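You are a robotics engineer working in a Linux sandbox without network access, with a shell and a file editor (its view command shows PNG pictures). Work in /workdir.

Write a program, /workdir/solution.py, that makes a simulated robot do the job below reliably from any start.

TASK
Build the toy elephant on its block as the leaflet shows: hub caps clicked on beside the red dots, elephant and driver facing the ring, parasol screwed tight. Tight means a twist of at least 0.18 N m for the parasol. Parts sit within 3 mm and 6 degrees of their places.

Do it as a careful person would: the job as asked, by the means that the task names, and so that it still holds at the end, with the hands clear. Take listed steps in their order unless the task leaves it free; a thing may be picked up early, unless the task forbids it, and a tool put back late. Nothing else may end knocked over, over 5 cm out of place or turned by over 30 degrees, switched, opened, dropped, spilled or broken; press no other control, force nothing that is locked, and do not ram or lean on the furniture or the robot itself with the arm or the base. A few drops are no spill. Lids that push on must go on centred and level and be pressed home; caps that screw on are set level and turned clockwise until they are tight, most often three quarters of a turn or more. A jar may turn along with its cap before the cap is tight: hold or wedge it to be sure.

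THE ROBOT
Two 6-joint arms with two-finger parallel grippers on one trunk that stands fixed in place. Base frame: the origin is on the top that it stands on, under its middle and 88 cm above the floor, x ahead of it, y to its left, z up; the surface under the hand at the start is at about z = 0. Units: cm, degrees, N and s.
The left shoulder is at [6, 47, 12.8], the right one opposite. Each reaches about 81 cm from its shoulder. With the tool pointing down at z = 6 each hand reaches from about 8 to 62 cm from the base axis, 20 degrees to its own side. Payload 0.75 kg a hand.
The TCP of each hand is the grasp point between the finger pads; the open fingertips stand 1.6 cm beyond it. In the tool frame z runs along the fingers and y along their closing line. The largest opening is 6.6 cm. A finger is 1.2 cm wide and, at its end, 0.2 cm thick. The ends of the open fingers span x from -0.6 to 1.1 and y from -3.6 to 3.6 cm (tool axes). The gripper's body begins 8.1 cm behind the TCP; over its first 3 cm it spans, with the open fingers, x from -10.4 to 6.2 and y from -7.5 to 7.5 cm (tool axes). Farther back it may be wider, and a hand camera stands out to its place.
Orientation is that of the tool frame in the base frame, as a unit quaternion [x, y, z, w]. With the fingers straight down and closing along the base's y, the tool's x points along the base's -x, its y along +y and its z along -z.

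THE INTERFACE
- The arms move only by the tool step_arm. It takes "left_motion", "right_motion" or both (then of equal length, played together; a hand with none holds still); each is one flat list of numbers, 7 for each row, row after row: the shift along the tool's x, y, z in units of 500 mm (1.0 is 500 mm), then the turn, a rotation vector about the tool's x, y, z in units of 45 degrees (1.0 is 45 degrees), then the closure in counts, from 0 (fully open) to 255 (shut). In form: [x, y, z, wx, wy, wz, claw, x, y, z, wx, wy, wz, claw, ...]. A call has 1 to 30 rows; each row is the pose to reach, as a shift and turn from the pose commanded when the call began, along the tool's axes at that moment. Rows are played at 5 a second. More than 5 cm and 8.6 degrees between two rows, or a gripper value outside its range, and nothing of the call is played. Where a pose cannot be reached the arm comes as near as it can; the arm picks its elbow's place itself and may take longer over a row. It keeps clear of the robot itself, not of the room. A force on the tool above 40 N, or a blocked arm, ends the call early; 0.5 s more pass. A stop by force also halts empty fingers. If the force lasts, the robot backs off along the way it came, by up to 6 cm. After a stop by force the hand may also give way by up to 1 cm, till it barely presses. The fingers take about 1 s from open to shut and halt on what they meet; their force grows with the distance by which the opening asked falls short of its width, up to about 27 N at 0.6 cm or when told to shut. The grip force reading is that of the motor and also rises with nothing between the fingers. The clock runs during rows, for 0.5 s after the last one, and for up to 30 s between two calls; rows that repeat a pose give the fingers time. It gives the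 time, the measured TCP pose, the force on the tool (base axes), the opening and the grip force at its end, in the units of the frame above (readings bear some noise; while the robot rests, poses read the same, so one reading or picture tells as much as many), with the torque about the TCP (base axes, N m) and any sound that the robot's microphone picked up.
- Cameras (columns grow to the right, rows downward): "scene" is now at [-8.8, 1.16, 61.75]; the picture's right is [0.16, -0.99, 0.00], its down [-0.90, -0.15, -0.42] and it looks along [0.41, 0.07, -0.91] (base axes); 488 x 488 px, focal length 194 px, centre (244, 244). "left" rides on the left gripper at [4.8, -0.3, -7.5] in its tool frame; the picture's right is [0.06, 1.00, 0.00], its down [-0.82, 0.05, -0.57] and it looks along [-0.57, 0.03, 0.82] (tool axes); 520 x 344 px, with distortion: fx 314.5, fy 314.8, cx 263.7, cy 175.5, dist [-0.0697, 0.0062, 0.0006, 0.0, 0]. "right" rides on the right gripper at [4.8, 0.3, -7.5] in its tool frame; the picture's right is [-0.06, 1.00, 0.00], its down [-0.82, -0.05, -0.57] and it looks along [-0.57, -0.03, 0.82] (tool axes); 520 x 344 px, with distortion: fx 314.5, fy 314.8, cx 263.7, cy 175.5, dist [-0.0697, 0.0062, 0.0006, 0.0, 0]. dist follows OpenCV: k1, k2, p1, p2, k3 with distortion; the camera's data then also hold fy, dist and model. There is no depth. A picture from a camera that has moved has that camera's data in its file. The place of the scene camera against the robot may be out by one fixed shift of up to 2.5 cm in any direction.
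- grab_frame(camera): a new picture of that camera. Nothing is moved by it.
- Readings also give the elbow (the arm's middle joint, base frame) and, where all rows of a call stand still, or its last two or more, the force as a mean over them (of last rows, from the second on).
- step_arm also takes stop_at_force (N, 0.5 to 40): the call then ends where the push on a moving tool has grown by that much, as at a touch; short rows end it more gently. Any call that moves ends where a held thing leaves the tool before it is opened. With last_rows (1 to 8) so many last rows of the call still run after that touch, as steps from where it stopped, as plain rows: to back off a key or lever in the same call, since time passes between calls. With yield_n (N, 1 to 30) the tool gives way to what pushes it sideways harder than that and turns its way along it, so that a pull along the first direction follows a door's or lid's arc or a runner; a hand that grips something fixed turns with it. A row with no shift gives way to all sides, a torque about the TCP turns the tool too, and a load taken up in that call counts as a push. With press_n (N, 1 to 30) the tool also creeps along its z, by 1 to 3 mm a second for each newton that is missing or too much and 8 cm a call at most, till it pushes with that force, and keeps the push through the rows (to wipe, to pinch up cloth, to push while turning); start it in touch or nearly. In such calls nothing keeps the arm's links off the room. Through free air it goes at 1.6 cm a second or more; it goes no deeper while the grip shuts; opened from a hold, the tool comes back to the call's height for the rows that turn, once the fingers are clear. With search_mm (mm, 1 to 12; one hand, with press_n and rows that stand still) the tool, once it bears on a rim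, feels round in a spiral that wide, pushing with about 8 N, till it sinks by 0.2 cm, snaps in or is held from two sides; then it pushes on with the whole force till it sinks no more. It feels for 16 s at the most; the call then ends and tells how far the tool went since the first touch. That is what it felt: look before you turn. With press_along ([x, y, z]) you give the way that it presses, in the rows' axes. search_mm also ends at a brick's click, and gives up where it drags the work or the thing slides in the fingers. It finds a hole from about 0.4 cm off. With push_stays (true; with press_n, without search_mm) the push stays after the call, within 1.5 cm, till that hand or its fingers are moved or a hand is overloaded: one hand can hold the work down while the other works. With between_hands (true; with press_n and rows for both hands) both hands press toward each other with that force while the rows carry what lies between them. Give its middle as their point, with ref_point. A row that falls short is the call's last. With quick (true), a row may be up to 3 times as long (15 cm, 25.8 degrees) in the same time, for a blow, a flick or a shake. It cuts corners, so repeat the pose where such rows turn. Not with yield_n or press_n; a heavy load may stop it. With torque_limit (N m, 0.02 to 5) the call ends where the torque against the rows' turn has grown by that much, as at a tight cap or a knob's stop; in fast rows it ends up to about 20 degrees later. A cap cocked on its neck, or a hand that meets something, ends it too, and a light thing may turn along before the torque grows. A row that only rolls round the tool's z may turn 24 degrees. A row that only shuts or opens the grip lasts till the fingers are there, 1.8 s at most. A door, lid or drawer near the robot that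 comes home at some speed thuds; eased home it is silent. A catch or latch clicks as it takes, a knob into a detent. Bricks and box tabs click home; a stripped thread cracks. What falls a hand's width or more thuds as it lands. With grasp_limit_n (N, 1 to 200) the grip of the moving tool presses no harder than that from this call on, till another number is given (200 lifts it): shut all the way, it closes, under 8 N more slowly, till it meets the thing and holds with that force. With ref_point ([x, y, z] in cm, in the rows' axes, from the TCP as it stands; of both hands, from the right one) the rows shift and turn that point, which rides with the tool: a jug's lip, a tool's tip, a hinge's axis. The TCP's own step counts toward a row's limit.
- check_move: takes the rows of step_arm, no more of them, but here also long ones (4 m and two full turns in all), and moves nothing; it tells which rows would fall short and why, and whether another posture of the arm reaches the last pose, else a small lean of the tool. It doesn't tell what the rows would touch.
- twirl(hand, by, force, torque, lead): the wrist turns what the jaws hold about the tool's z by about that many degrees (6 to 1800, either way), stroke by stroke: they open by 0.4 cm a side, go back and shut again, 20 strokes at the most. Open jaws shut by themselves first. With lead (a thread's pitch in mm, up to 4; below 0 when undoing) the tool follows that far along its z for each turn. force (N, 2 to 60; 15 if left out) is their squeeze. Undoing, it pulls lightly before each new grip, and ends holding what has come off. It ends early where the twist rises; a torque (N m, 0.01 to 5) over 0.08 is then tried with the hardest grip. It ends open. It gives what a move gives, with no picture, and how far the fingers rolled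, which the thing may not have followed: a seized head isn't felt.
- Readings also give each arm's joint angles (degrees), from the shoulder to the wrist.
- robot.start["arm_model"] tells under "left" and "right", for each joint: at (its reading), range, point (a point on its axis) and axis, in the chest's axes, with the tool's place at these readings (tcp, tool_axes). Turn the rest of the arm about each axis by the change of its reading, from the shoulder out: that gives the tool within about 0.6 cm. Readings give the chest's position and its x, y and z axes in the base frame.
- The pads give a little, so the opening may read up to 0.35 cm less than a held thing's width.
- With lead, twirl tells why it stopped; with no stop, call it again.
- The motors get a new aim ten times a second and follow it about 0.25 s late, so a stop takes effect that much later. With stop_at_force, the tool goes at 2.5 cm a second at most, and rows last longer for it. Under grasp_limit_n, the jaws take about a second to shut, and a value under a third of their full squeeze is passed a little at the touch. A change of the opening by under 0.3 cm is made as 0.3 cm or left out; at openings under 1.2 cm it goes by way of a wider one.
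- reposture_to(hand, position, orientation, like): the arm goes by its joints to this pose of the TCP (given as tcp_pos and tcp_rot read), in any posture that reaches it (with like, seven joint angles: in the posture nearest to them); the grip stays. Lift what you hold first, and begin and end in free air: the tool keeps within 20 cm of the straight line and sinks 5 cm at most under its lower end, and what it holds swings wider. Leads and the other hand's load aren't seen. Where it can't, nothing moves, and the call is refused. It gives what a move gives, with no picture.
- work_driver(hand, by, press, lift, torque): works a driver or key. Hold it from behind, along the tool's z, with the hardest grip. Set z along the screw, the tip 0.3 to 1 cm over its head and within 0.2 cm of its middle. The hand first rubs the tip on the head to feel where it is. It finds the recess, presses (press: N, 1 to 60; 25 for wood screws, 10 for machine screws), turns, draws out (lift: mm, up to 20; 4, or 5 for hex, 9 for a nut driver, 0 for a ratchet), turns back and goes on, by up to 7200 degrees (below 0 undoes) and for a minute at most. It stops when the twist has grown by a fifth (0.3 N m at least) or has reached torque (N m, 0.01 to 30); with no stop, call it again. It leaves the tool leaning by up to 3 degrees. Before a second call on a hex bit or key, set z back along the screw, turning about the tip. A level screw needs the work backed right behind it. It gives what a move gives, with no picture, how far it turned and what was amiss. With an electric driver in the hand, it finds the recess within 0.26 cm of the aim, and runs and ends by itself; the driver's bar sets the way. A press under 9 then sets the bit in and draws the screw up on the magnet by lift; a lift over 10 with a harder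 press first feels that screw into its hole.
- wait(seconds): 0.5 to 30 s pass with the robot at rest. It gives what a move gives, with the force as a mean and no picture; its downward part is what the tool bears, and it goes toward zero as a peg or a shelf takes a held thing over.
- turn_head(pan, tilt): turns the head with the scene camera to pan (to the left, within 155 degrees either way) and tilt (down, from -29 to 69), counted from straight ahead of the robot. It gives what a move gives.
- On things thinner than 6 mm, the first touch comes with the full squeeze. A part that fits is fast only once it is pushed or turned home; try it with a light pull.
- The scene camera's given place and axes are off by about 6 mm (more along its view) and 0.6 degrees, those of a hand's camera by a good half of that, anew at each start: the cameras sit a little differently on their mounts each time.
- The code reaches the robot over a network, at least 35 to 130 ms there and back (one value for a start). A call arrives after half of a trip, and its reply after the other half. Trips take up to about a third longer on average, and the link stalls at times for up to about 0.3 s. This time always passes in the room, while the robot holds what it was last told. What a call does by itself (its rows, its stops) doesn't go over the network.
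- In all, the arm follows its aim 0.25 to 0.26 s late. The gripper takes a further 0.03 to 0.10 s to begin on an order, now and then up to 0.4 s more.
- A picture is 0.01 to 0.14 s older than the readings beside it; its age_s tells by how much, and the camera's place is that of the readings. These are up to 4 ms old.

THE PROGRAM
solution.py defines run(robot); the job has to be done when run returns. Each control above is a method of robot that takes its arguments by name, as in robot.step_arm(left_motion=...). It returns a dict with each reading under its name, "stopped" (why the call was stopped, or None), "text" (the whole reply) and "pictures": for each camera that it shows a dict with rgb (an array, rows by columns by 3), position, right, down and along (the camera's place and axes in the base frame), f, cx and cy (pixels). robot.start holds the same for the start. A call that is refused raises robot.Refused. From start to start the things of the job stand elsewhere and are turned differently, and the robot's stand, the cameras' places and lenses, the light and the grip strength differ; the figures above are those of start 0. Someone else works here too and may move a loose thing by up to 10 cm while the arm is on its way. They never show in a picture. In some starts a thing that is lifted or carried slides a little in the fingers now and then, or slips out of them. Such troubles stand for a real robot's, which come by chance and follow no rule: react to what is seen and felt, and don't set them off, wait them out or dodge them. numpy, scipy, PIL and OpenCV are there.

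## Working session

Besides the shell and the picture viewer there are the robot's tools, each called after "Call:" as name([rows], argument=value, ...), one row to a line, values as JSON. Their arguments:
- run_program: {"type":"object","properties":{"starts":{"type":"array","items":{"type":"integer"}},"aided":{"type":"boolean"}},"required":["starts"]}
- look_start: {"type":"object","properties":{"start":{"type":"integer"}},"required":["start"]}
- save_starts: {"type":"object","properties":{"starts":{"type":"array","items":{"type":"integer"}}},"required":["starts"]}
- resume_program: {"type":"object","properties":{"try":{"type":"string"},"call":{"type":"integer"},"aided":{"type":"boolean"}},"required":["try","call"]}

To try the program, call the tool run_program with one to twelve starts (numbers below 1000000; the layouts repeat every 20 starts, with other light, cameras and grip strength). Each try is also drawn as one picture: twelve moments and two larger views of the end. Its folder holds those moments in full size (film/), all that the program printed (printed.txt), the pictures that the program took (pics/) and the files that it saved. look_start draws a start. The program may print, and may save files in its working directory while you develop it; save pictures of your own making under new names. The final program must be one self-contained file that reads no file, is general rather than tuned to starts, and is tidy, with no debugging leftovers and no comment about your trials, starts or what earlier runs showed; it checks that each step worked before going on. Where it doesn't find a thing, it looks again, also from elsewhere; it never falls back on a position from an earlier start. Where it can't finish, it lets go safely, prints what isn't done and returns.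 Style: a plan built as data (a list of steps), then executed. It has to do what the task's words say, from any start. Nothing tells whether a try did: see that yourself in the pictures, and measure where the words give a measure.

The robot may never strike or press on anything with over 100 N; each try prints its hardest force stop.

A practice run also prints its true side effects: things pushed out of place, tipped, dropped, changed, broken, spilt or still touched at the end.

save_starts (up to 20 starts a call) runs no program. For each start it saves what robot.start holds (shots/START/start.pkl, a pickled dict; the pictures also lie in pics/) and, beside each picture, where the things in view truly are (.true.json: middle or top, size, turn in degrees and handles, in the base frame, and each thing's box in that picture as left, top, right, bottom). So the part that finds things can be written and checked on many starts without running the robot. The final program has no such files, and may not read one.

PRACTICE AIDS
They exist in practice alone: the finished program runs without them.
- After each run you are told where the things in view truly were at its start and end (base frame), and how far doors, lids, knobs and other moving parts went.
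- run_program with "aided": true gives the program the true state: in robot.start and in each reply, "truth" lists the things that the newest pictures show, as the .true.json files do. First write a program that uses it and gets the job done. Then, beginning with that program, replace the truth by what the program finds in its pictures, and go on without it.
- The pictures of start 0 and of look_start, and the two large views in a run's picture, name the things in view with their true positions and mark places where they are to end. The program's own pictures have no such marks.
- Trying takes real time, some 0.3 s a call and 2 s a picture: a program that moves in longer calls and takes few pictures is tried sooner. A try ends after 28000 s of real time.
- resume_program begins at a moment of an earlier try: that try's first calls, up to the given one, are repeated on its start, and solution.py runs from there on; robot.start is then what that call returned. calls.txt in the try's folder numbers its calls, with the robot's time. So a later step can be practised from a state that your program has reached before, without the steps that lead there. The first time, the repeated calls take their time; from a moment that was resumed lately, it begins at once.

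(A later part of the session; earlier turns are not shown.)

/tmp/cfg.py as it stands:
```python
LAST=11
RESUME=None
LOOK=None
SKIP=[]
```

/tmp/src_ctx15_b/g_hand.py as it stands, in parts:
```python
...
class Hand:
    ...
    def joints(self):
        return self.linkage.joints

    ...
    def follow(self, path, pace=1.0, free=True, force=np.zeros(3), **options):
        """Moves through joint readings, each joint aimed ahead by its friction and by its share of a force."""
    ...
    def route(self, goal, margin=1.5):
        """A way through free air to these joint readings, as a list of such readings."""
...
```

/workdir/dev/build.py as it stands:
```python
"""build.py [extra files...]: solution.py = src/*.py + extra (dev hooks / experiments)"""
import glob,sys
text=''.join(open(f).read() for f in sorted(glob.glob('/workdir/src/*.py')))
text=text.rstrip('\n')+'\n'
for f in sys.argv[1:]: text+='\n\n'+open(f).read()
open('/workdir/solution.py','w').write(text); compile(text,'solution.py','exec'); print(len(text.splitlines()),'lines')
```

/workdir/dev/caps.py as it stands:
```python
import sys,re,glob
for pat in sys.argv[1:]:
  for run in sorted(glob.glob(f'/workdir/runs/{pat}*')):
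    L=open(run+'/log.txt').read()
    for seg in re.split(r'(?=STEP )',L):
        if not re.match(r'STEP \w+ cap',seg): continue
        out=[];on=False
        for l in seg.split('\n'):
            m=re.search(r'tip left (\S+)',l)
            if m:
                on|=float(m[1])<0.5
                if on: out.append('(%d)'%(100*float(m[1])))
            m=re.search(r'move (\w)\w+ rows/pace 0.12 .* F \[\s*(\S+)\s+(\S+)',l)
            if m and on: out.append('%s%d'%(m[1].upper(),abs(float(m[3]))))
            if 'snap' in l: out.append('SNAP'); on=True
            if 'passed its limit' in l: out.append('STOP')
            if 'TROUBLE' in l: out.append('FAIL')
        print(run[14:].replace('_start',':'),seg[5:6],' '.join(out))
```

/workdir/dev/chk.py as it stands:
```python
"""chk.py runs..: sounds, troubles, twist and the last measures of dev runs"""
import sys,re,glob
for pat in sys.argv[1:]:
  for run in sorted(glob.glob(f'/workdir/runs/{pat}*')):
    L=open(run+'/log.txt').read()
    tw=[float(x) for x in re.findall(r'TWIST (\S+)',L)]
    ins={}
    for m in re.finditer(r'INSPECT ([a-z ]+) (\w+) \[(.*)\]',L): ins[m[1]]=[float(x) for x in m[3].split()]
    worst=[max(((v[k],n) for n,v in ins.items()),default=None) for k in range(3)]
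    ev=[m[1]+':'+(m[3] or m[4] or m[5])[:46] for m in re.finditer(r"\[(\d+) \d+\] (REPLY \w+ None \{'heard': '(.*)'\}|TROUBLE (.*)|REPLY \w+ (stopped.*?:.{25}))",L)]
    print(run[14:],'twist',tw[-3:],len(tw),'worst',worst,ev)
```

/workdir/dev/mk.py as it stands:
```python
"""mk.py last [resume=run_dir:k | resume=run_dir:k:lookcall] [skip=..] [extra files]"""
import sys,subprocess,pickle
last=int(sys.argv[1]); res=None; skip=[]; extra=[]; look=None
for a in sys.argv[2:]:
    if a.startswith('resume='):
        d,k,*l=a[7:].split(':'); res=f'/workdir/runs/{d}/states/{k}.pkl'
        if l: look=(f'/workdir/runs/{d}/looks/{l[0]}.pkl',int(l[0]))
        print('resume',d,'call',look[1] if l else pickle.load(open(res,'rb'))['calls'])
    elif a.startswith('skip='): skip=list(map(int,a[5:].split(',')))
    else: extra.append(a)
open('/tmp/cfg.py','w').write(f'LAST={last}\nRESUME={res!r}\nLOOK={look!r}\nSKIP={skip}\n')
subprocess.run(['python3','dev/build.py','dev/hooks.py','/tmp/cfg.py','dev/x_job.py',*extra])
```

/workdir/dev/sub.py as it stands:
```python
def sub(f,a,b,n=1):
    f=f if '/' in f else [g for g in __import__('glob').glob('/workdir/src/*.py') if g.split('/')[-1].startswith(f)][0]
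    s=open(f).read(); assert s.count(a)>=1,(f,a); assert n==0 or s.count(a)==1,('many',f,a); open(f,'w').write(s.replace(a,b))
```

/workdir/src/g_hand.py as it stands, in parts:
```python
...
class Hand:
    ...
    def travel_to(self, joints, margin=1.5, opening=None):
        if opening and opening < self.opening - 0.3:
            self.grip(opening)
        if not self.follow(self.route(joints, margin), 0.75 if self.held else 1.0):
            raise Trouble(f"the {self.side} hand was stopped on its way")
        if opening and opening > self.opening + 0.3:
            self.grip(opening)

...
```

Call:
run_program(starts=[150,157,160,161,162,163,164,165,166,167,168,169])

```text
start 150: the program ran to its end; ended at 1491 s after 697 calls; force stops 0; side effects: none; picture: runs/060_start150/film.png
truly, at the start (base frame, cm): wheeled axle middle [26.8, 19.3, 3.0], turned 95.0 degrees; spoked wheel middle [21.1, -12.5, 3.0], turned 6.0 degrees; wheeled axle middle [33.6, 19.8, 3.0], turned 95.0 degrees; spoked wheel middle [27.9, -11.7, 3.0], turned 6.0 degrees; brass elephant middle [43.3, 15.1, 5.0], turned 178.0 degrees; red saddle middle [35.4, 38.2, 1.7], turned 44.0 degrees; round seat middle [13.8, 19.1, 1.0], turned 59.0 degrees; elephant driver middle [50.4, -3.4, 2.0], turned 87.0 degrees; red hub cap middle [21.8, -18.7, 3.0], turned 7.0 degrees; red hub cap middle [28.6, -17.9, 3.0], turned 7.0 degrees; parasol middle [40.1, -12.1, 2.4], turned 148.0 degrees; axle rest middle [30.2, 19.7, 1.6], turned -85.0 degrees; toy cart middle [36.8, -2.0, 4.7], turned -90.0 degrees; wheel rack middle [24.9, -15.1, 1.2], turned -84.0 degrees; parasol block middle [46.6, -27.0, 1.0], turned -90.0 degrees; toy elephant leaflet middle [64.7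, -0.5, 13.3], turned -90.0 degrees
truly, at the end (base frame, cm): wheeled axle middle [33.2, -2.2, 4.3], turned -3.0 degrees; spoked wheel middle [33.0, -5.6, 4.2], turned -5.0 degrees; brass elephant middle [35.5, -1.8, 10.0], turned -94.0 degrees; red saddle middle [38.1, -2.0, 12.0], turned -92.0 degrees; round seat middle [38.1, -2.0, 14.7], turned -153.0 degrees; elephant driver middle [32.7, -1.6, 16.1], turned -93.0 degrees; parasol middle [38.0, -2.0, 17.9], turned -125.0 degrees; parasol block middle [46.6, -27.0, 1.0], turned -90.0 degrees; axle rest middle [30.2, 19.7, 1.6], turned -85.0 degrees; wheel rack middle [24.9, -15.2, 1.2], turned -83.0 degrees
Setback: the elephant is not where it was.
The parasol is tight at 0.44 N m.
undone [] calls 697

start 157: the program ran to its end; ended at 1340 s after 658 calls; force stops 0; side effects: none; picture: runs/060_start157/film.png
truly, at the start (base frame, cm): wheeled axle middle [14.4, 10.5, 3.0], turned 112.0 degrees; spoked wheel middle [13.1, -16.3, 3.0], turned -10.0 degrees; wheeled axle middle [20.7, 13.0, 3.0], turned 112.0 degrees; spoked wheel middle [19.8, -17.5, 3.0], turned -10.0 degrees; brass elephant middle [30.9, 16.0, 5.0], turned 2.0 degrees; red saddle middle [1.5, 13.4, 1.7], turned -95.0 degrees; round seat middle [37.7, 24.6, 1.0], turned 0.0 degrees; elephant driver middle [32.2, -21.2, 2.0], turned -162.0 degrees; red hub cap middle [12.0, -22.4, 3.0], turned -10.0 degrees; red hub cap middle [18.7, -23.7, 3.0], turned -10.0 degrees; parasol middle [37.0, -40.5, 2.4], turned -145.0 degrees; toy cart middle [21.8, -7.0, 4.7], turned -90.0 degrees; toy elephant leaflet middle [49.6, -7.8, 13.3], turned -90.0 degrees; axle rest middle [17.5, 11.9, 1.6], turned -68.0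 degrees; parasol block middle [31.6, -32.0, 1.0], turned -90.0 degrees; wheel rack middle [16.0, -19.9, 1.2], turned -100.0 degrees
truly, at the end (base frame, cm): wheeled axle middle [18.2, -7.2, 4.3], turned -1.0 degrees; spoked wheel middle [26.8, -11.0, 4.2], turned 177.0 degrees; wheeled axle middle [26.9, -7.6, 4.3], turned 171.0 degrees; spoked wheel middle [18.0, -10.6, 4.2], turned -4.0 degrees; brass elephant middle [20.5, -6.9, 10.0], turned -94.0 degrees; red saddle middle [22.9, -7.1, 12.0], turned -91.0 degrees; round seat middle [22.9, -7.1, 14.7], turned -113.0 degrees; elephant driver middle [17.6, -6.6, 16.1], turned -97.0 degrees; red hub cap middle [26.7, -12.2, 4.3], turned -3.0 degrees; parasol middle [22.9, -7.1, 17.9], turned -89.0 degrees; parasol block middle [31.6, -32.0, 1.0], turned -90.0 degrees; wheel rack middle [13.8, -19.8, 1.2], turned -101.0 degrees
The parasol is tight at 0.48 N m.
undone [] calls 658

start 160: the program ran to its end; ended at 1699 s after 781 calls; force stops 0; side effects: none; picture: runs/060_start160/film.png
truly, at the start (base frame, cm): wheeled axle middle [12.8, 26.4, 3.0], turned 66.0 degrees; spoked wheel middle [10.3, -12.8, 3.0], turned -25.0 degrees; wheeled axle middle [19.0, 23.6, 3.0], turned 66.0 degrees; spoked wheel middle [16.4, -15.7, 3.0], turned -25.0 degrees; brass elephant middle [33.0, 19.8, 5.0], turned -12.0 degrees; red saddle middle [20.0, 43.8, 1.7], turned -163.0 degrees; round seat middle [18.6, 11.6, 1.0], turned 6.0 degrees; elephant driver middle [27.0, -4.2, 2.0], turned 125.0 degrees; red hub cap middle [7.7, -18.5, 3.0], turned -25.0 degrees; parasol middle [28.5, -26.8, 3.0], turned -165.0 degrees; toy cart middle [21.7, 3.0, 4.7], turned -90.0 degrees;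 toy elephant leaflet middle [48.7, 3.6, 13.3], turned -90.0 degrees; parasol block middle [36.8, -24.2, 1.0], turned -119.0 degrees; axle rest middle [16.0, 25.2, 1.6], turned -114.0 degrees; wheel rack middle [12.2, -17.0, 1.2], turned -115.0 degrees
truly, at the end (base frame, cm): wheeled axle middle [18.2, 2.8, 4.3], turned -4.0 degrees; wheeled axle middle [27.0, 2.4, 4.3], turned -4.0 degrees; spoked wheel middle [18.0, -0.6, 4.2], turned -4.0 degrees; brass elephant middle [20.5, 3.2, 10.0], turned -95.0 degrees; red saddle middle [23.1, 3.0, 12.0], turned -93.0 degrees; round seat middle [23.0, 3.0, 14.7], turned -5.0 degrees; elephant driver middle [17.8, 3.4, 16.1], turned -95.0 degrees; parasol middle [23.0, 3.0, 17.9], turned -89.0 degrees; parasol block middle [36.8, -24.2, 1.0], turned -119.0 degrees; axle rest middle [16.6, 24.8, 1.6], turned -114.0 degrees; wheel rack middle [12.2, -17.0, 1.2], turned -115.0 degrees
The parasol is tight at 0.47 N m.
undone [] calls 781

start 161: the program ran to its end; ended at 1325 s after 647 calls; force stops 0; side effects: none; picture: runs/060_start161/film.png
truly, at the start (base frame, cm): wheeled axle middle [23.8, 14.8, 3.0], turned 121.0 degrees; spoked wheel middle [11.0, -14.7, 3.0], turned -12.0 degrees; wheeled axle middle [29.6, 18.4, 3.0], turned 121.0 degrees; spoked wheel middle [17.7, -16.1, 3.0], turned -12.0 degrees; brass elephant middle [36.1, 36.0, 5.0], turned 103.0 degrees; red saddle middle [21.3, 33.7, 1.7], turned -173.0 degrees; round seat middle [12.2, 30.2, 1.0], turned 162.0 degrees; elephant driver middle [22.7, -8.4, 2.0], turned -107.0 degrees; red hub cap middle [9.8, -20.8, 3.0], turned -11.0 degrees; red hub cap middle [16.4, -22.2, 3.0], turned -11.0 degrees; parasol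 middle [32.0, -18.6, 4.4], turned -104.0 degrees; toy cart middle [21.8, 3.0, 4.7], turned -90.0 degrees; toy elephant leaflet middle [49.9, -1.9, 13.3], turned -90.0 degrees; parasol block middle [32.0, -18.6, 1.0], turned -104.0 degrees; axle rest middle [26.6, 16.8, 1.6], turned -59.0 degrees; wheel rack middle [13.9, -18.4, 1.2], turned -102.0 degrees
truly, at the end (base frame, cm): wheeled axle middle [18.2, 2.8, 4.3], turned 2.0 degrees; spoked wheel middle [26.8, -1.0, 4.2], turned 176.0 degrees; wheeled axle middle [27.0, 2.4, 4.3], turned 176.0 degrees; spoked wheel middle [18.0, -0.5, 4.2], turned -6.0 degrees; brass elephant middle [20.5, 3.2, 10.0], turned -95.0 degrees; red saddle middle [23.1, 3.0, 12.0], turned -92.0 degrees; round seat middle [23.1, 2.9, 14.7], turned -163.0 degrees; elephant driver middle [17.7, 3.4, 16.1], turned -94.0 degrees; red hub cap middle [17.9, -1.8, 4.3], turned 171.0 degrees; parasol middle [23.0, 3.0, 17.9], turned -161.0 degrees; axle rest middle [23.6, 19.6, 1.6], turned -59.0 degrees; parasol block middle [32.0, -18.6, 1.0], turned -104.0 degrees; wheel rack middle [13.5, -18.3, 1.2], turned -102.0 degrees
The parasol is tight at 0.42 N m.
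undone [] calls 647

start 162: the program ran to its end; ended at 1511 s after 723 calls; force stops 0; side effects: none; picture: runs/060_start162/film.png
truly, at the start (base frame, cm): wheeled axle middle [33.1, 16.6, 3.0], turned 92.0 degrees; spoked wheel middle [21.9, -22.0, 3.0], turned 34.0 degrees; wheeled axle middle [39.9, 16.9, 3.0], turned 92.0 degrees; spoked wheel middle [27.5, -18.2, 3.0], turned 34.0 degrees; brass elephant middle [53.9, 28.6, 5.0], turned -76.0 degrees; red saddle middle [17.3, 5.2, 1.7], turned 25.0 degrees; round seat middle [19.2, 35.9, 1.0], turned 179.0 degrees; elephant driver middle [40.2, -12.8, 2.0], turned 145.0 degrees; red hub cap middle [25.4, -27.1, 3.0], turned 34.0 degrees; red hub cap middle [31.0, -23.4, 3.0], turned 34.0 degrees; parasol middle [41.8, -27.7, 4.4], turned -101.0 degrees; toy cart middle [36.8, -2.0, 4.7], turned -90.0 degrees; axle rest middle [36.4, 16.9, 1.6], turned -88.0 degrees; wheel rack middle [26.5, -22.5, 1.2], turned -56.0 degrees; parasol block middle [41.8, -27.7, 1.0], turned -101.0 degrees; toy elephant leaflet middle [63.7, -9.0, 13.3], turned -88.0 degrees
truly, at the end (base frame, cm): wheeled axle middle [33.2, -2.2, 4.3], turned -4.0 degrees; spoked wheel middle [41.8, -6.0, 4.2], turned 176.0 degrees; wheeled axle middle [42.0, -2.6, 4.3], turned 176.0 degrees; spoked wheel middle [33.0, -5.6, 4.2], turned 179.0 degrees; brass elephant middle [35.5, -1.8, 10.0], turned -95.0 degrees; red saddle middle [38.1, -1.9, 12.0], turned -93.0 degrees; round seat middle [38.1, -2.0, 14.7], turned -75.0 degrees; elephant driver middle [32.8, -1.6, 16.1], turned -95.0 degrees; red hub cap middle [41.7, -7.2, 4.3], turned 176.0 degrees; parasol middle [38.0, -2.0, 17.9], turned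 -42.0 degrees; parasol block middle [41.8, -27.6, 1.0], turned -101.0 degrees; wheel rack middle [26.5, -22.5, 1.2], turned -56.0 degrees; axle rest middle [36.3, 16.9, 1.6], turned -88.0 degrees
Setback: the parasol has left the fingers.
The parasol is tight at 0.41 N m.
undone [] calls 723

start 163: the program ran to its end; ended at 1514 s after 737 calls; force stops 1, the hardest at 40 N; side effects: none; picture: runs/060_start163/film.png
truly, at the start (base frame, cm): wheeled axle middle [23.4, 18.5, 3.0], turned 90.0 degrees; spoked wheel middle [12.5, -11.9, 3.0], turned 20.0 degrees; wheeled axle middle [30.2, 18.5, 3.0], turned 90.0 degrees; spoked wheel middle [18.9, -9.6, 3.0], turned 20.0 degrees; brass elephant middle [40.2, 15.6, 5.0], turned 2.0 degrees; red saddle middle [30.5, 34.1, 1.7], turned 0.0 degrees; round seat middle [3.5, 15.1, 1.0], turned -113.0 degrees; elephant driver middle [35.7, -12.4, 2.0], turned 102.0 degrees; red hub cap middle [14.7, -17.8, 3.0], turned 20.0 degrees; red hub cap middle [21.1, -15.5, 3.0], turned 20.0 degrees; parasol middle [24.8, -30.8, 2.4], turned 17.0 degrees; toy cart middle [31.7, 3.0, 4.7], turned -90.0 degrees; wheel rack middle [16.8, -13.6, 1.2], turned -70.0 degrees; axle rest middle [26.8, 18.7, 1.6], turned -90.0 degrees; parasol block middle [41.6, -22.0, 1.0], turned -90.0 degrees; toy elephant leaflet middle [55.5, 8.9, 13.3], turned -90.0 degrees
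truly, at the end (base frame, cm): wheeled axle middle [28.3, 2.6, 4.3], turned -1.0 degrees; spoked wheel middle [37.0, -0.9, 4.2], turned 178.0 degrees; wheeled axle middle [37.1, 2.5, 4.3], turned 178.0 degrees; spoked wheel middle [28.2, -0.7, 4.2], turned -1.0 degrees; brass elephant middle [30.6, 3.0, 10.0], turned -93.0 degrees; red saddle middle [33.0, 2.8, 12.0], turned -90.0 degrees; round seat middle [33.0, 2.8, 14.7], turned -79.0 degrees; elephant driver middle [27.8, 3.2, 16.1], turned -94.0 degrees; red hub cap middle [37.0, -2.2, 4.3], turned -2.0 degrees; red hub cap middle [28.2, -2.0, 4.3], turned 179.0 degrees; parasol middle [33.1, 2.9, 17.9], turned 176.0 degrees; axle rest middle [26.6, 22.2, 1.6], turned -90.0 degrees; parasol block middle [41.6, -22.0, 1.0], turned -90.0 degrees
The parasol is tight at 0.47 N m.
undone [] calls 737

start 164: the program ran to its end; ended at 1419 s after 678 calls; force stops 0; side effects: none; picture: runs/060_start164/film.png
truly, at the start (base frame, cm): wheeled axle middle [27.8, 19.1, 3.0], turned 91.0 degrees; spoked wheel middle [24.4, -18.5, 3.0], turned 25.0 degrees; wheeled axle middle [34.6, 19.2, 3.0], turned 91.0 degrees; spoked wheel middle [30.5, -15.6, 3.0], turned 25.0 degrees; brass elephant middle [47.4, 15.0, 5.0], turned 158.0 degrees; red saddle middle [24.0, 1.3, 1.7], turned 126.0 degrees; round seat middle [11.3, 12.3, 1.0], turned 105.0 degrees; elephant driver middle [48.0, -13.8, 2.0], turned 49.0 degrees; red hub cap middle [27.1, -24.1, 3.0], turned 25.0 degrees; red hub cap middle [33.2, -21.2, 3.0], turned 25.0 degrees; parasol middle [54.6, -34.5, 2.4], turned -137.0 degrees; axle rest middle [31.2, 19.4, 1.6], turned -89.0 degrees; toy cart middle [36.8, -2.0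, 4.7], turned -90.0 degrees; wheel rack middle [28.8, -19.7, 1.2], turned -65.0 degrees; parasol block middle [46.6, -27.0, 1.0], turned -90.0 degrees; toy elephant leaflet middle [65.0, -0.1, 13.3], turned -90.0 degrees
truly, at the end (base frame, cm): wheeled axle middle [42.0, -2.6, 4.3], turned 176.0 degrees; spoked wheel middle [33.0, -5.5, 4.2], turned -5.0 degrees; brass elephant middle [35.5, -1.8, 10.0], turned -95.0 degrees; red saddle middle [38.1, -2.0, 12.0], turned 88.0 degrees; round seat middle [38.1, -2.1, 14.7], turned -129.0 degrees; elephant driver middle [32.7, -1.6, 16.1], turned -96.0 degrees; parasol middle [38.0, -2.0, 17.9], turned 153.0 degrees; wheel rack middle [28.8, -19.7, 1.2], turned -65.0 degrees; parasol block middle [46.6, -27.0, 1.0], turned -90.0 degrees; axle rest middle [31.1, 19.4, 1.6], turned -89.0 degrees
The parasol is tight at 0.52 N m.
undone [] calls 678

start 165: the program ran to its end; ended at 1482 s after 748 calls; force stops 0; side effects: none; picture: runs/060_start165/film.png
truly, at the start (base frame, cm): wheeled axle middle [15.0, 4.1, 3.0], turned 102.0 degrees; spoked wheel middle [15.8, -14.6, 3.0], turned 25.0 degrees; wheeled axle middle [21.6, 5.5, 3.0], turned 102.0 degrees; spoked wheel middle [22.0, -11.6, 3.0], turned 25.0 degrees; brass elephant middle [46.1, 24.2, 5.0], turned -176.0 degrees; red saddle middle [30.7, 7.5, 1.7], turned 123.0 degrees; round seat middle [35.1, 35.0, 1.0], turned 150.0 degrees; elephant driver middle [36.2, -20.3, 2.0], turned -110.0 degrees; parasol middle [44.3, -37.5, 2.4], turned -167.0 degrees; toy cart middle [36.8, -2.0, 4.7], turned -90.0 degrees; wheel rack middle [20.3, -15.8, 1.2], turned -65.0 degrees; axle rest middle [18.3, 5.0, 1.6], turned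 -78.0 degrees; parasol block middle [46.6, -27.0, 1.0], turned -90.0 degrees; toy elephant leaflet middle [64.1, -1.0, 13.3], turned -89.0 degrees
truly, at the end (base frame, cm): wheeled axle middle [33.2, -2.2, 4.3], turned -4.0 degrees; wheeled axle middle [42.0, -2.6, 4.3], turned 104.0 degrees; spoked wheel middle [33.0, -5.5, 4.2], turned -8.0 degrees; brass elephant middle [35.5, -1.8, 10.0], turned -95.0 degrees; red saddle middle [38.1, -2.1, 12.0], turned -98.0 degrees; round seat middle [38.1, -2.0, 14.7], turned -7.0 degrees; elephant driver middle [32.8, -1.5, 16.1], turned -95.0 degrees; red hub cap middle [32.9, -6.8, 4.3], turned 176.0 degrees; parasol middle [38.0, -2.0, 17.9], turned 105.0 degrees; parasol block middle [46.6, -27.0, 1.0], turned -90.0 degrees; wheel rack middle [20.3, -15.9, 1.2], turned -64.0 degrees
The parasol is tight at 0.55 N m.
undone [] calls 748

start 166: the program ran to its end; ended at 1289 s after 658 calls; force stops 0; side effects: none; picture: runs/060_start166/film.png
truly, at the start (base frame, cm): wheeled axle middle [13.5, 14.5, 3.0], turned 93.0 degrees; spoked wheel middle [10.0, -15.0, 3.0], turned 4.0 degrees; wheeled axle middle [20.3, 14.8, 3.0], turned 93.0 degrees; spoked wheel middle [16.7, -14.5, 3.0], turned 4.0 degrees; brass elephant middle [33.3, 21.8, 5.0], turned -176.0 degrees; red saddle middle [28.7, 37.8, 1.7], turned -75.0 degrees; round seat middle [5.7, 20.6, 1.0], turned 146.0 degrees; elephant driver middle [30.5, -14.8, 2.0], turned -49.0 degrees; red hub cap middle [10.4, -21.2, 3.0], turned 5.0 degrees; red hub cap middle [17.2, -20.7, 3.0], turned 5.0 degrees; parasol middle [34.3, -38.8, 2.4], turned 81.0 degrees; toy cart middle [21.8, -2.0, 4.7], turned -90.0 degrees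; axle rest middle [16.9, 14.8, 1.6], turned -87.0 degrees; toy elephant leaflet middle [50.0, 2.4, 13.3], turned -90.0 degrees; wheel rack middle [13.7, -17.7, 1.2], turned -86.0 degrees; parasol block middle [31.6, -27.0, 1.0], turned -90.0 degrees
truly, at the end (base frame, cm): wheeled axle middle [18.3, -2.4, 4.3], turned 3.0 degrees; spoked wheel middle [27.0, -5.9, 4.2], turned 178.0 degrees; wheeled axle middle [27.1, -2.6, 4.3], turned 178.0 degrees; spoked wheel middle [18.2, -5.7, 4.2], turned 173.0 degrees; brass elephant middle [20.6, -2.0, 10.0], turned -93.0 degrees; red saddle middle [23.0, -2.2, 12.0], turned -91.0 degrees; round seat middle [23.1, -2.2, 14.7], turned -177.0 degrees; elephant driver middle [17.8, -1.8, 16.1], turned -95.0 degrees; red hub cap middle [26.9, -7.2, 4.3], turned 178.0 degrees; red hub cap middle [18.1, -7.0, 4.3], turned -2.0 degrees; parasol middle [23.1, -2.1, 17.9], turned -149.0 degrees; parasol block middle [31.6, -27.0, 1.0], turned -90.0 degrees; axle rest middle [17.0, 17.0, 1.6], turned -87.0 degrees; wheel rack middle [13.6, -17.8, 1.2], turned -86.0 degrees
The parasol is tight at 0.44 N m.
undone [] calls 658

start 167: the program ran to its end; ended at 1330 s after 684 calls; force stops 0; side effects: none; picture: runs/060_start167/film.png
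truly, at the start (base frame, cm): wheeled axle middle [23.5, 23.7, 3.0], turned 93.0 degrees; spoked wheel middle [12.3, -9.0, 3.0], turned -13.0 degrees; wheeled axle middle [30.3, 24.1, 3.0], turned 93.0 degrees; spoked wheel middle [18.9, -10.6, 3.0], turned -13.0 degrees; brass elephant middle [41.2, 24.1, 5.0], turned -16.0 degrees; red saddle middle [40.9, 41.9, 1.7], turned -21.0 degrees; round seat middle [13.3, 23.7, 1.0], turned -31.0 degrees; elephant driver middle [35.7, -6.8, 2.0], turned 49.0 degrees; red hub cap middle [10.9, -15.1, 3.0], turned -13.0 degrees; parasol middle [27.4, -29.4, 3.0], turned 164.0 degrees; toy cart middle [31.7, 3.0, 4.7], turned -90.0 degrees; axle rest middle [26.9, 24.1, 1.6], turned -87.0 degrees; wheel rack middle [15.0, -12.8, 1.2], turned -103.0 degrees; toy elephant leaflet middle [57.8, -0.6, 13.3], turned -91.0 degrees; parasol block middle [34.4, -28.9, 1.0], turned -119.0 degrees
truly, at the end (base frame, cm): wheeled axle middle [28.3, 2.7, 4.3], turned -1.0 degrees; spoked wheel middle [37.0, -0.9, 4.2], turned 4.0 degrees; wheeled axle middle [37.1, 2.5, 4.3], turned 179.0 degrees; spoked wheel middle [28.2, -0.7, 4.2], turned -1.0 degrees; brass elephant middle [30.6, 3.1, 10.0], turned -93.0 degrees; red saddle middle [33.1, 2.9, 12.0], turned 89.0 degrees; round seat middle [33.1, 2.9, 14.7], turned 55.0 degrees; elephant driver middle [27.8, 3.2, 16.1], turned -95.0 degrees; red hub cap middle [37.0, -2.2, 4.3], turned -1.0 degrees; parasol middle [33.1, 2.9, 17.9], turned -170.0 degrees; parasol block middle [34.4, -28.9, 1.0], turned -119.0 degrees; axle rest middle [26.8, 24.1, 1.6], turned -87.0 degrees
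Setback: the elephant is not where it was.
The parasol is tight at 0.43 N m.
undone [] calls 684

start 168: the program ran to its end; ended at 1330 s after 634 calls; force stops 0; side effects: none; picture: runs/060_start168/film.png
truly, at the start (base frame, cm): wheeled axle middle [13.4, 17.0, 3.0], turned 101.0 degrees; spoked wheel middle [20.2, -11.4, 3.0], turned 34.0 degrees; wheeled axle middle [20.1, 18.3, 3.0], turned 101.0 degrees; spoked wheel middle [25.9, -7.5, 3.0], turned 34.0 degrees; brass elephant middle [40.8, 16.3, 5.0], turned 159.0 degrees; red saddle middle [23.7, 40.2, 1.7], turned -154.0 degrees; round seat middle [42.1, 35.0, 1.0], turned -135.0 degrees; elephant driver middle [46.2, -13.4, 2.0], turned 107.0 degrees; red hub cap middle [23.8, -16.5, 3.0], turned 35.0 degrees; red hub cap middle [29.4, -12.7, 3.0], turned 35.0 degrees; parasol middle [26.6, -30.4, 2.4], turned -137.0 degrees; toy cart middle [31.8, 3.0, 4.7], turned -90.0 degrees; wheel rack middle [24.8, -11.9, 1.2], turned -56.0 degrees; axle rest middle [16.7, 17.9, 1.6], turned -79.0 degrees; parasol block middle [41.6, -22.0, 1.0], turned -90.0 degrees; toy elephant leaflet middle [60.0, 5.9, 13.3], turned -90.0 degrees
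truly, at the end (base frame, cm): wheeled axle middle [28.2, 2.8, 4.3], turned -4.0 degrees; spoked wheel middle [36.8, -0.9, 4.2], turned 176.0 degrees; spoked wheel middle [28.0, -0.5, 4.2], turned -6.0 degrees; brass elephant middle [30.5, 3.2, 10.0], turned -95.0 degrees; red saddle middle [32.9, 3.0, 12.0], turned 88.0 degrees; round seat middle [33.0, 3.0, 14.7], turned -142.0 degrees; elephant driver middle [27.7, 3.5, 16.1], turned -93.0 degrees; red hub cap middle [36.7, -2.2, 4.3], turned -4.0 degrees; red hub cap middle [27.9, -1.8, 4.3], turned -3.0 degrees; parasol middle [33.0, 3.0, 17.9], turned -119.0 degrees; parasol block middle [41.6, -22.0, 1.0], turned -90.0 degrees; axle rest middle [16.7, 17.9, 1.6], turned -79.0 degrees
The parasol is tight at 0.48 N m.
undone [] calls 634

start 169: the program ran to its end; ended at 1486 s after 708 calls; force stops 1, the hardest at 40 N; side effects: none; picture: runs/060_start169/film.png
truly, at the start (base frame, cm): wheeled axle middle [10.6, 13.8, 3.0], turned 88.0 degrees; spoked wheel middle [16.6, -17.7, 3.0], turned 0.0 degrees; wheeled axle middle [17.4, 13.6, 3.0], turned 88.0 degrees; spoked wheel middle [23.4, -17.7, 3.0], turned 0.0 degrees; brass elephant middle [30.4, 6.4, 5.0], turned -20.0 degrees; red saddle middle [36.4, 24.3, 1.7], turned 19.0 degrees; round seat middle [20.9, 32.6, 1.0], turned -107.0 degrees; elephant driver middle [35.9, -16.1, 2.0], turned 27.0 degrees; red hub cap middle [16.7, -23.9, 3.0], turned 1.0 degrees; red hub cap middle [23.5, -23.9, 3.0], turned 1.0 degrees; parasol middle [34.2, -25.4, 2.4], turned 36.0 degrees; toy elephant leaflet middle [49.0, -7.0, 13.3], turned -90.0 degrees; toy cart middle [21.8, -7.0, 4.7], turned -90.0 degrees; wheel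 rack middle [20.1, -20.7, 1.2], turned -90.0 degrees; parasol block middle [31.6, -32.0, 1.0], turned -90.0 degrees; axle rest middle [14.0, 13.9, 1.6], turned -92.0 degrees
truly, at the end (base frame, cm): wheeled axle middle [18.2, -7.2, 4.3], turned 173.0 degrees; wheeled axle middle [27.0, -7.6, 4.3], turned 176.0 degrees; spoked wheel middle [18.0, -10.6, 4.2], turned 176.0 degrees; brass elephant middle [20.5, -6.8, 10.0], turned -95.0 degrees; red saddle middle [23.0, -6.9, 12.0], turned 83.0 degrees; round seat middle [23.0, -7.1, 14.7], turned 22.0 degrees; elephant driver middle [17.7, -6.6, 16.1], turned -95.0 degrees; parasol middle [23.0, -7.0, 17.9], turned 147.0 degrees; parasol block middle [31.6, -32.0, 1.0], turned -90.0 degrees; wheel rack middle [20.1, -20.7, 1.2], turned -90.0 degrees
Setback: the rear wheel has left the fingers.
Setback: the right hand was stopped on its way.
The parasol is tight at 0.63 N m.
undone [] calls 708
```

```bash
cd /workdir; python3 dev/chk.py 060; python3 dev/caps.py 060_start163 060_start160; for s in 163 169; do n=$(grep -n "passed its limit" runs/060_start$s/log.txt | head -1 | cut -d: -f1); sed -n "$((n-12)),$((n+6))p" runs/060_start$s/log.txt | cut -c1-170; echo; done; grep -E "STEP|TROUBLE|PICK|SLIDE|HUNT" runs/060_start160/log.txt | cut -c1-120
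```

```text
060_start150 twist [0.21, 0.32, 0.47] 61 worst [(0.16, 'front wheel'), (0.12, 'saddle'), (2.24, 'driver')] ['70:the elephant is not where it was', '248:snap', '312:snap']
060_start157 twist [0.27, 0.42, 0.52] 61 worst [(0.17, 'front wheel'), (0.17, 'rear wheel'), (2.45, 'saddle')] ['217:snap', '272:snap']
060_start160 twist [0.45, 0.48, 0.55] 63 worst [(0.14, 'front wheel'), (0.12, 'saddle'), (1.94, 'saddle')] ['332:snap', '417:snap']
060_start161 twist [0.37, 0.39, 0.51] 62 worst [(0.13, 'parasol'), (0.14, 'saddle'), (2.38, 'front wheel')] ['222:snap', '274:snap']
060_start162 twist [0.09, 0.41, 0.51] 61 worst [(0.17, 'front wheel'), (0.15, 'saddle'), (2.0, 'saddle')] ['253:snap', '312:snap', '486:stopped in row 11 (right hand): the held thing', '488:the parasol has left the fingers']
060_start163 twist [0.08, 0.35, 0.5] 60 worst [(0.08, 'front wheel'), (0.1, 'rear cap'), (2.51, 'saddle')] ['262:snap', '332:stopped in row 2 (right hand): the force on th', '353:snap']
060_start164 twist [0.35, 0.42, 0.58] 62 worst [(0.13, 'front wheel'), (0.13, 'saddle'), (2.15, 'saddle')] ['260:snap', '319:snap']
060_start165 twist [0.48, 0.25, 0.56] 69 worst [(0.14, 'front cap'), (0.16, 'saddle'), (3.96, 'saddle')] ['231:snap', '311:snap']
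060_start166 twist [0.14, 0.43, 0.48] 61 worst [(0.12, 'rear wheel'), (0.14, 'seat'), (2.28, 'saddle')] ['216:snap', '278:snap']
060_start167 twist [0.21, 0.37, 0.48] 61 worst [(0.16, 'front wheel'), (0.1, 'rear wheel'), (2.0, 'saddle')] ['51:the elephant is not where it was', '224:snap', '279:snap']
060_start168 twist [0.31, 0.32, 0.52] 61 worst [(0.14, 'front wheel'), (0.1, 'parasol'), (3.52, 'front wheel')] ['246:snap', '301:snap']
060_start169 twist [0.42, 0.61, 0.68] 66 worst [(0.17, 'front wheel'), (0.17, 'seat'), (2.17, 'saddle')] ['156:stopped in row 12 (right hand): the held thing', '158:the rear wheel has left the fingers', '252:snap', '313:snap', '339:stopped in row 6 (right hand): the force on th', '341:the right hand was stopped on its way']
060:163 f (28) R17 (30) L4 R5 (28) L14 R26 (28) L26 R24 (28) L14 R11 (27) SNAP L4 (26) (23) R14 R8 L5 (2) (2) (6)
060:163 r (44) R25 (28) L17 R28 (23) L13 R29 (7) L27 R35 (21) L24 STOP R10 (19) L12 (20) (20) R19 R3 L17 R14 L21 R9 SNAP L27 L9 (2) (2) (4)
060:160 f (42) R24 (42) L4 R4 (38) L26 R2 (37) L16 SNAP R25 (32) (28) (28) (8)
060:160 r (26) R21 (24) L1 R6 (24) L23 R27 (23) L14 SNAP R1 (16) (15) (14)
[323 639] move right rows/pace 0.12 err [-0.05 -0.07  0.09] at [37.16 -2.26  5.46] F [-14.6 -28.4   1.4] op 1.51
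[324 639] look right cart:0.61/118 rear_axle:0.74/94 block:0.78/142 rear_wheel:0.45/103 front_axle:0.00/0? rear_cap:0.59/125 rest:0.00/0? cpu 0.2
[324 639]     tip left 0.23 aside [-0.02 -0.    0.09] rot [ 0.46 -0.21 -0.48]
[325 642] move left rows/pace 0.12 err [-0.03  0.12 -0.13] at [37.34  8.41  5.09] F [ 4.6 13.6 -5.3] op 0.00
[326 643] move right rows/pace 0.12 err [-0.05  0.1   0.04] at [37.2  -1.96  5.41] F [-11.9 -29.4  -0.3] op 1.51
[327 643] look right cart:0.60/114 rear_axle:0.70/98 block:0.77/151 rear_wheel:0.43/101 front_axle:0.00/0? rear_cap:0.65/130 rest:0.00/0? cpu 0.2
[327 643]     tip left 0.07 aside [ 0.1   0.   -0.06] rot [ 2.4   0.36 -0.15]
[328 645] move left rows/pace 0.12 err [ 0.03  0.15 -0.04] at [37.4   8.38  5.19] F [-6.8 27.1  2.4] op 0.00
[329 647] move right rows/pace 0.12 err [ 0.05 -0.13 -0.04] at [37.18 -1.89  5.44] F [-10.8 -35.8  -1.5] op 1.51
[330 647] look right rear_axle:0.72/97 block:0.77/147 rear_wheel:0.53/106 front_axle:0.00/0? rear_cap:0.65/132 rest:0.00/0? cart:0.57/121 cpu 0.7
[330 647]     tip left 0.21 aside [ 0.07  0.   -0.06] rot [0.69 0.14 0.19]
[331 650] move left rows/pace 0.12 err [ 0.04  0.07 -0.02] at [37.47  8.41  5.19] F [-0.2 24.2  3.3] op 0.00
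[332 651] REPLY step_arm stopped in row 2 (right hand): the force on the tool passed its limit at 40 N (the readings are from after the stop); the commanded pose is now t
[334 653] move right rows/pace 0.12 err [ 0.01 -0.15 -0.12] at [37.17 -1.92  5.42] F [ 7.2 10.3  1.7] op 1.51
[335 653] look right cart:0.58/124 rear_axle:0.73/94 block:0.78/143 rear_wheel:0.39/123 front_axle:0.00/0? rear_cap:0.67/131 rest:0.00/0? cpu 0.5
[335 653]     tip left 0.19 aside [ 0.06  0.   -0.07] rot [0.45 0.2  0.12]
[336 655] move left rows/pace 0.12 err [ 0.02  0.13 -0.08] at [37.45  8.4   5.11] F [-8.  12.4  3.8] op 0.00
[338 658] grip right 2.71 -> 2.7 0.1
[339 661] move right rows/pace 0.25 err [-0.23 -0.02 -0.11] at [35.71 -2.66  9.06] F [-1.5 -2.4 -2. ] op 2.70

[327 676] move right rows/pace 1.0 err [-0.2   0.01 -0.7 ] at [29.67 15.44  8.69] F [ 7.5 17.3  0.7] op 6.60
[328 676] look right elephant:0.65/379 rest:0.78/65 saddle:0.61/187 cpu 0.2
[329 678] move right rows/pace 0.3 err [-0.   -0.1  -0.35] at [29.88 16.51  7.69] F [-0.2 -0.7 -1.9] op 6.60
[330 680] move right rows/pace 0.3 err [-0.    0.04  0.43] at [29.88 16.65  8.46] F [3.9 7.4 0.8] op 6.60
[331 682] move right rows/pace 0.3 err [-0.07 -0.02 -0.15] at [29.81 16.59  7.89] F [-1.  -1.8 -1.2] op 6.60
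[332 682] look right elephant:0.61/408 saddle:0.63/243 cpu 0.2
[333 684] grip right 6.60 -> 6.6 0.1
[334 686] move right rows/pace 0.2 err [-0.07 -0.03  0.03] at [29.84 18.03  6.4 ] F [ -7.6 -14.5  -3. ] op 6.60
[335 686] look right elephant:0.58/392 saddle:0.67/289 cpu 0.2
[336 688] grip right 0.00 -> 4.9 32.6
[337 691] move right rows/pace 0.25 err [ 0.01 -0.17 -1.35] at [29.86 17.88  9.09] F [ 6.1 12.4 -2.7] op 4.90
[338 691] look right elephant:0.57/390 saddle:0.72/217 rest:0.80/48 cpu 0.3
[339 693] REPLY step_arm stopped in row 6 (right hand): the force on the tool passed its limit at 40 N (the readings are from after the stop); the commanded pose is now t
[341 695] move right rows/pace 0.75 err [ 6.69 22.71 -6.68] at [29.39 15.62  7.18] F [-2.8 -5.1 -5. ] op 4.90
[341 695] TROUBLE the right hand was stopped on its way
[341 695] STATE 8
[341 695] PUT elephant [30.   18.65  0.5 ] [0. 0. 1.]
[342 698] move right rows/pace 0.75 err [ 0.02 -0.02 -0.42] at [30.03 18.35  9.01] F [-0.5 -0.4 -3.5] op 4.90
[343 698] look right elephant:0.56/388 saddle:0.73/203 rest:0.80/44 cpu 0.2

[13 42] STEP front axle
[13 42] PICK seat left cost 1.2 lean -40 z [-0.41 -0.49 -0.77]
[33 80] PICK front axle left cost 6.8 lean -100 z [-0.38 -0.03 -0.92]
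[78 164] STEP rear axle
[78 164] PICK elephant left cost 1.3 lean 30 z [-0.1  -0.49 -0.86]
[101 216] PICK rear axle left cost 1.5 lean -110 z [-0.44 -0.19 -0.88]
[136 289] STEP front wheel
[136 289] PICK elephant right cost 0.0 lean 0 z [ 0.   -0.01 -1.  ]
[156 337] PICK front wheel right cost 7.2 lean 70 z [ 0.01  0.39 -0.92]
[202 431] STEP rear wheel
[202 431] PICK driver right cost 3.4 lean 10 z [ 0.15  0.1  -0.98]
[222 490] PICK rear wheel right cost 6.1 lean 90 z [-0.3   0.15 -0.94]
[272 601] STEP front cap
[272 601] PICK front cap right cost 4.9 lean 0 z [-0.31  0.13 -0.94]
[291 644] PICK front cap right cost 1.0 lean 60 z [ 0.25  0.43 -0.87]
[347 750] STEP rear cap
[347 750] PICK rear cap right cost 5.4 lean 0 z [-0.45  0.21 -0.87]
[370 803] PICK rear cap right cost 1.1 lean 70 z [ 0.16  0.27 -0.95]
[429 916] STEP elephant
[429 916] PICK elephant right cost 0.5 lean 0 z [-0.01 -0.   -1.  ]
[459 978] STEP saddle
[459 978] PICK saddle left cost 8.1 lean 0 z [-0.61 -0.19 -0.77]
[492 1042] STEP seat
[492 1042] PICK seat left cost 1.2 lean -40 z [-0.63 -0.11 -0.77]
[523 1104] STEP driver
[525 1111] PICK driver right cost 6.7 lean 10 z [ 0.18 -0.01 -0.98]
[557 1189] STEP parasol
[557 1189] PICK parasol right cost 6.9 lean -120 z [-0.    0.44 -0.9 ]
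[587 1272] PICK parasol left cost 2.4 lean -10 z [ 0.06 -0.16 -0.98]
```

```bash
cd /workdir; python3 - <<'E'
exec(open('/workdir/dev/sub.py').read())
sub('g_', """        if not self.follow(self.route(joints, margin), 0.75 if self.held else 1.0):
""", """        stretched = self.joints[2] < 48
        if not self.follow(self.route(joints, margin), (0.4 if stretched else 0.75) if self.held else 1.0):
""")
E
grep -n "STATE\|STEP" runs/060_start169/log.txt | sed -n 12,20p; python3 dev/mk.py 7 resume=060_start169:7
```

```text
303:[209 449] STEP front cap
369:[260 537] STATE 6
382:[265 554] STEP rear cap
456:[322 652] STATE 7
468:[326 668] STEP elephant
485:[341 695] STATE 8
504:[352 717] STEP elephant
555:[390 800] STATE 9
565:[394 814] STEP saddle
2718 lines
resume 060_start169 call 322
```

Call:
resume_program(try="060_start169", call=322)

```text
start 169: the program ran to its end; ended at 854 s after 91 calls; force stops 1, the hardest at 40 N; side effects: none; picture: runs/061_start169/film.png
truly, at the start (base frame, cm): wheeled axle middle [10.6, 13.8, 3.0], turned 88.0 degrees; spoked wheel middle [16.6, -17.7, 3.0], turned 0.0 degrees; wheeled axle middle [17.4, 13.6, 3.0], turned 88.0 degrees; spoked wheel middle [23.4, -17.7, 3.0], turned 0.0 degrees; brass elephant middle [30.4, 6.4, 5.0], turned -20.0 degrees; red saddle middle [36.4, 24.3, 1.7], turned 19.0 degrees; round seat middle [20.9, 32.6, 1.0], turned -107.0 degrees; elephant driver middle [35.9, -16.1, 2.0], turned 27.0 degrees; red hub cap middle [16.7, -23.9, 3.0], turned 1.0 degrees; red hub cap middle [23.5, -23.9, 3.0], turned 1.0 degrees; parasol middle [34.2, -25.4, 2.4], turned 36.0 degrees; toy elephant leaflet middle [49.0, -7.0, 13.3], turned -90.0 degrees; toy cart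 middle [21.8, -7.0, 4.7], turned -90.0 degrees; wheel rack middle [20.1, -20.7, 1.2], turned -90.0 degrees; parasol block middle [31.6, -32.0, 1.0], turned -90.0 degrees; axle rest middle [14.0, 13.9, 1.6], turned -92.0 degrees
truly, at the end (base frame, cm): wheeled axle middle [18.1, -7.3, 4.3], turned 105.0 degrees; spoked wheel middle [26.8, -10.8, 4.2], turned 179.0 degrees; wheeled axle middle [26.9, -7.5, 4.3], turned 179.0 degrees; spoked wheel middle [18.0, -10.7, 4.2], turned 108.0 degrees; brass elephant middle [20.4, -7.0, 10.0], turned -91.0 degrees; red saddle middle [36.4, 24.3, 1.7], turned 19.0 degrees; round seat middle [20.9, 32.6, 1.0], turned -107.0 degrees; elephant driver middle [35.9, -16.1, 2.0], turned 27.0 degrees; parasol middle [34.2, -25.4, 2.4], turned 36.0 degrees; parasol block middle [31.6, -32.0, 1.0], turned -90.0 degrees; wheel rack middle [20.1, -20.7, 1.2], turned -90.0 degrees
Setback: the right hand was stopped on its way.
undone [] calls 413
```

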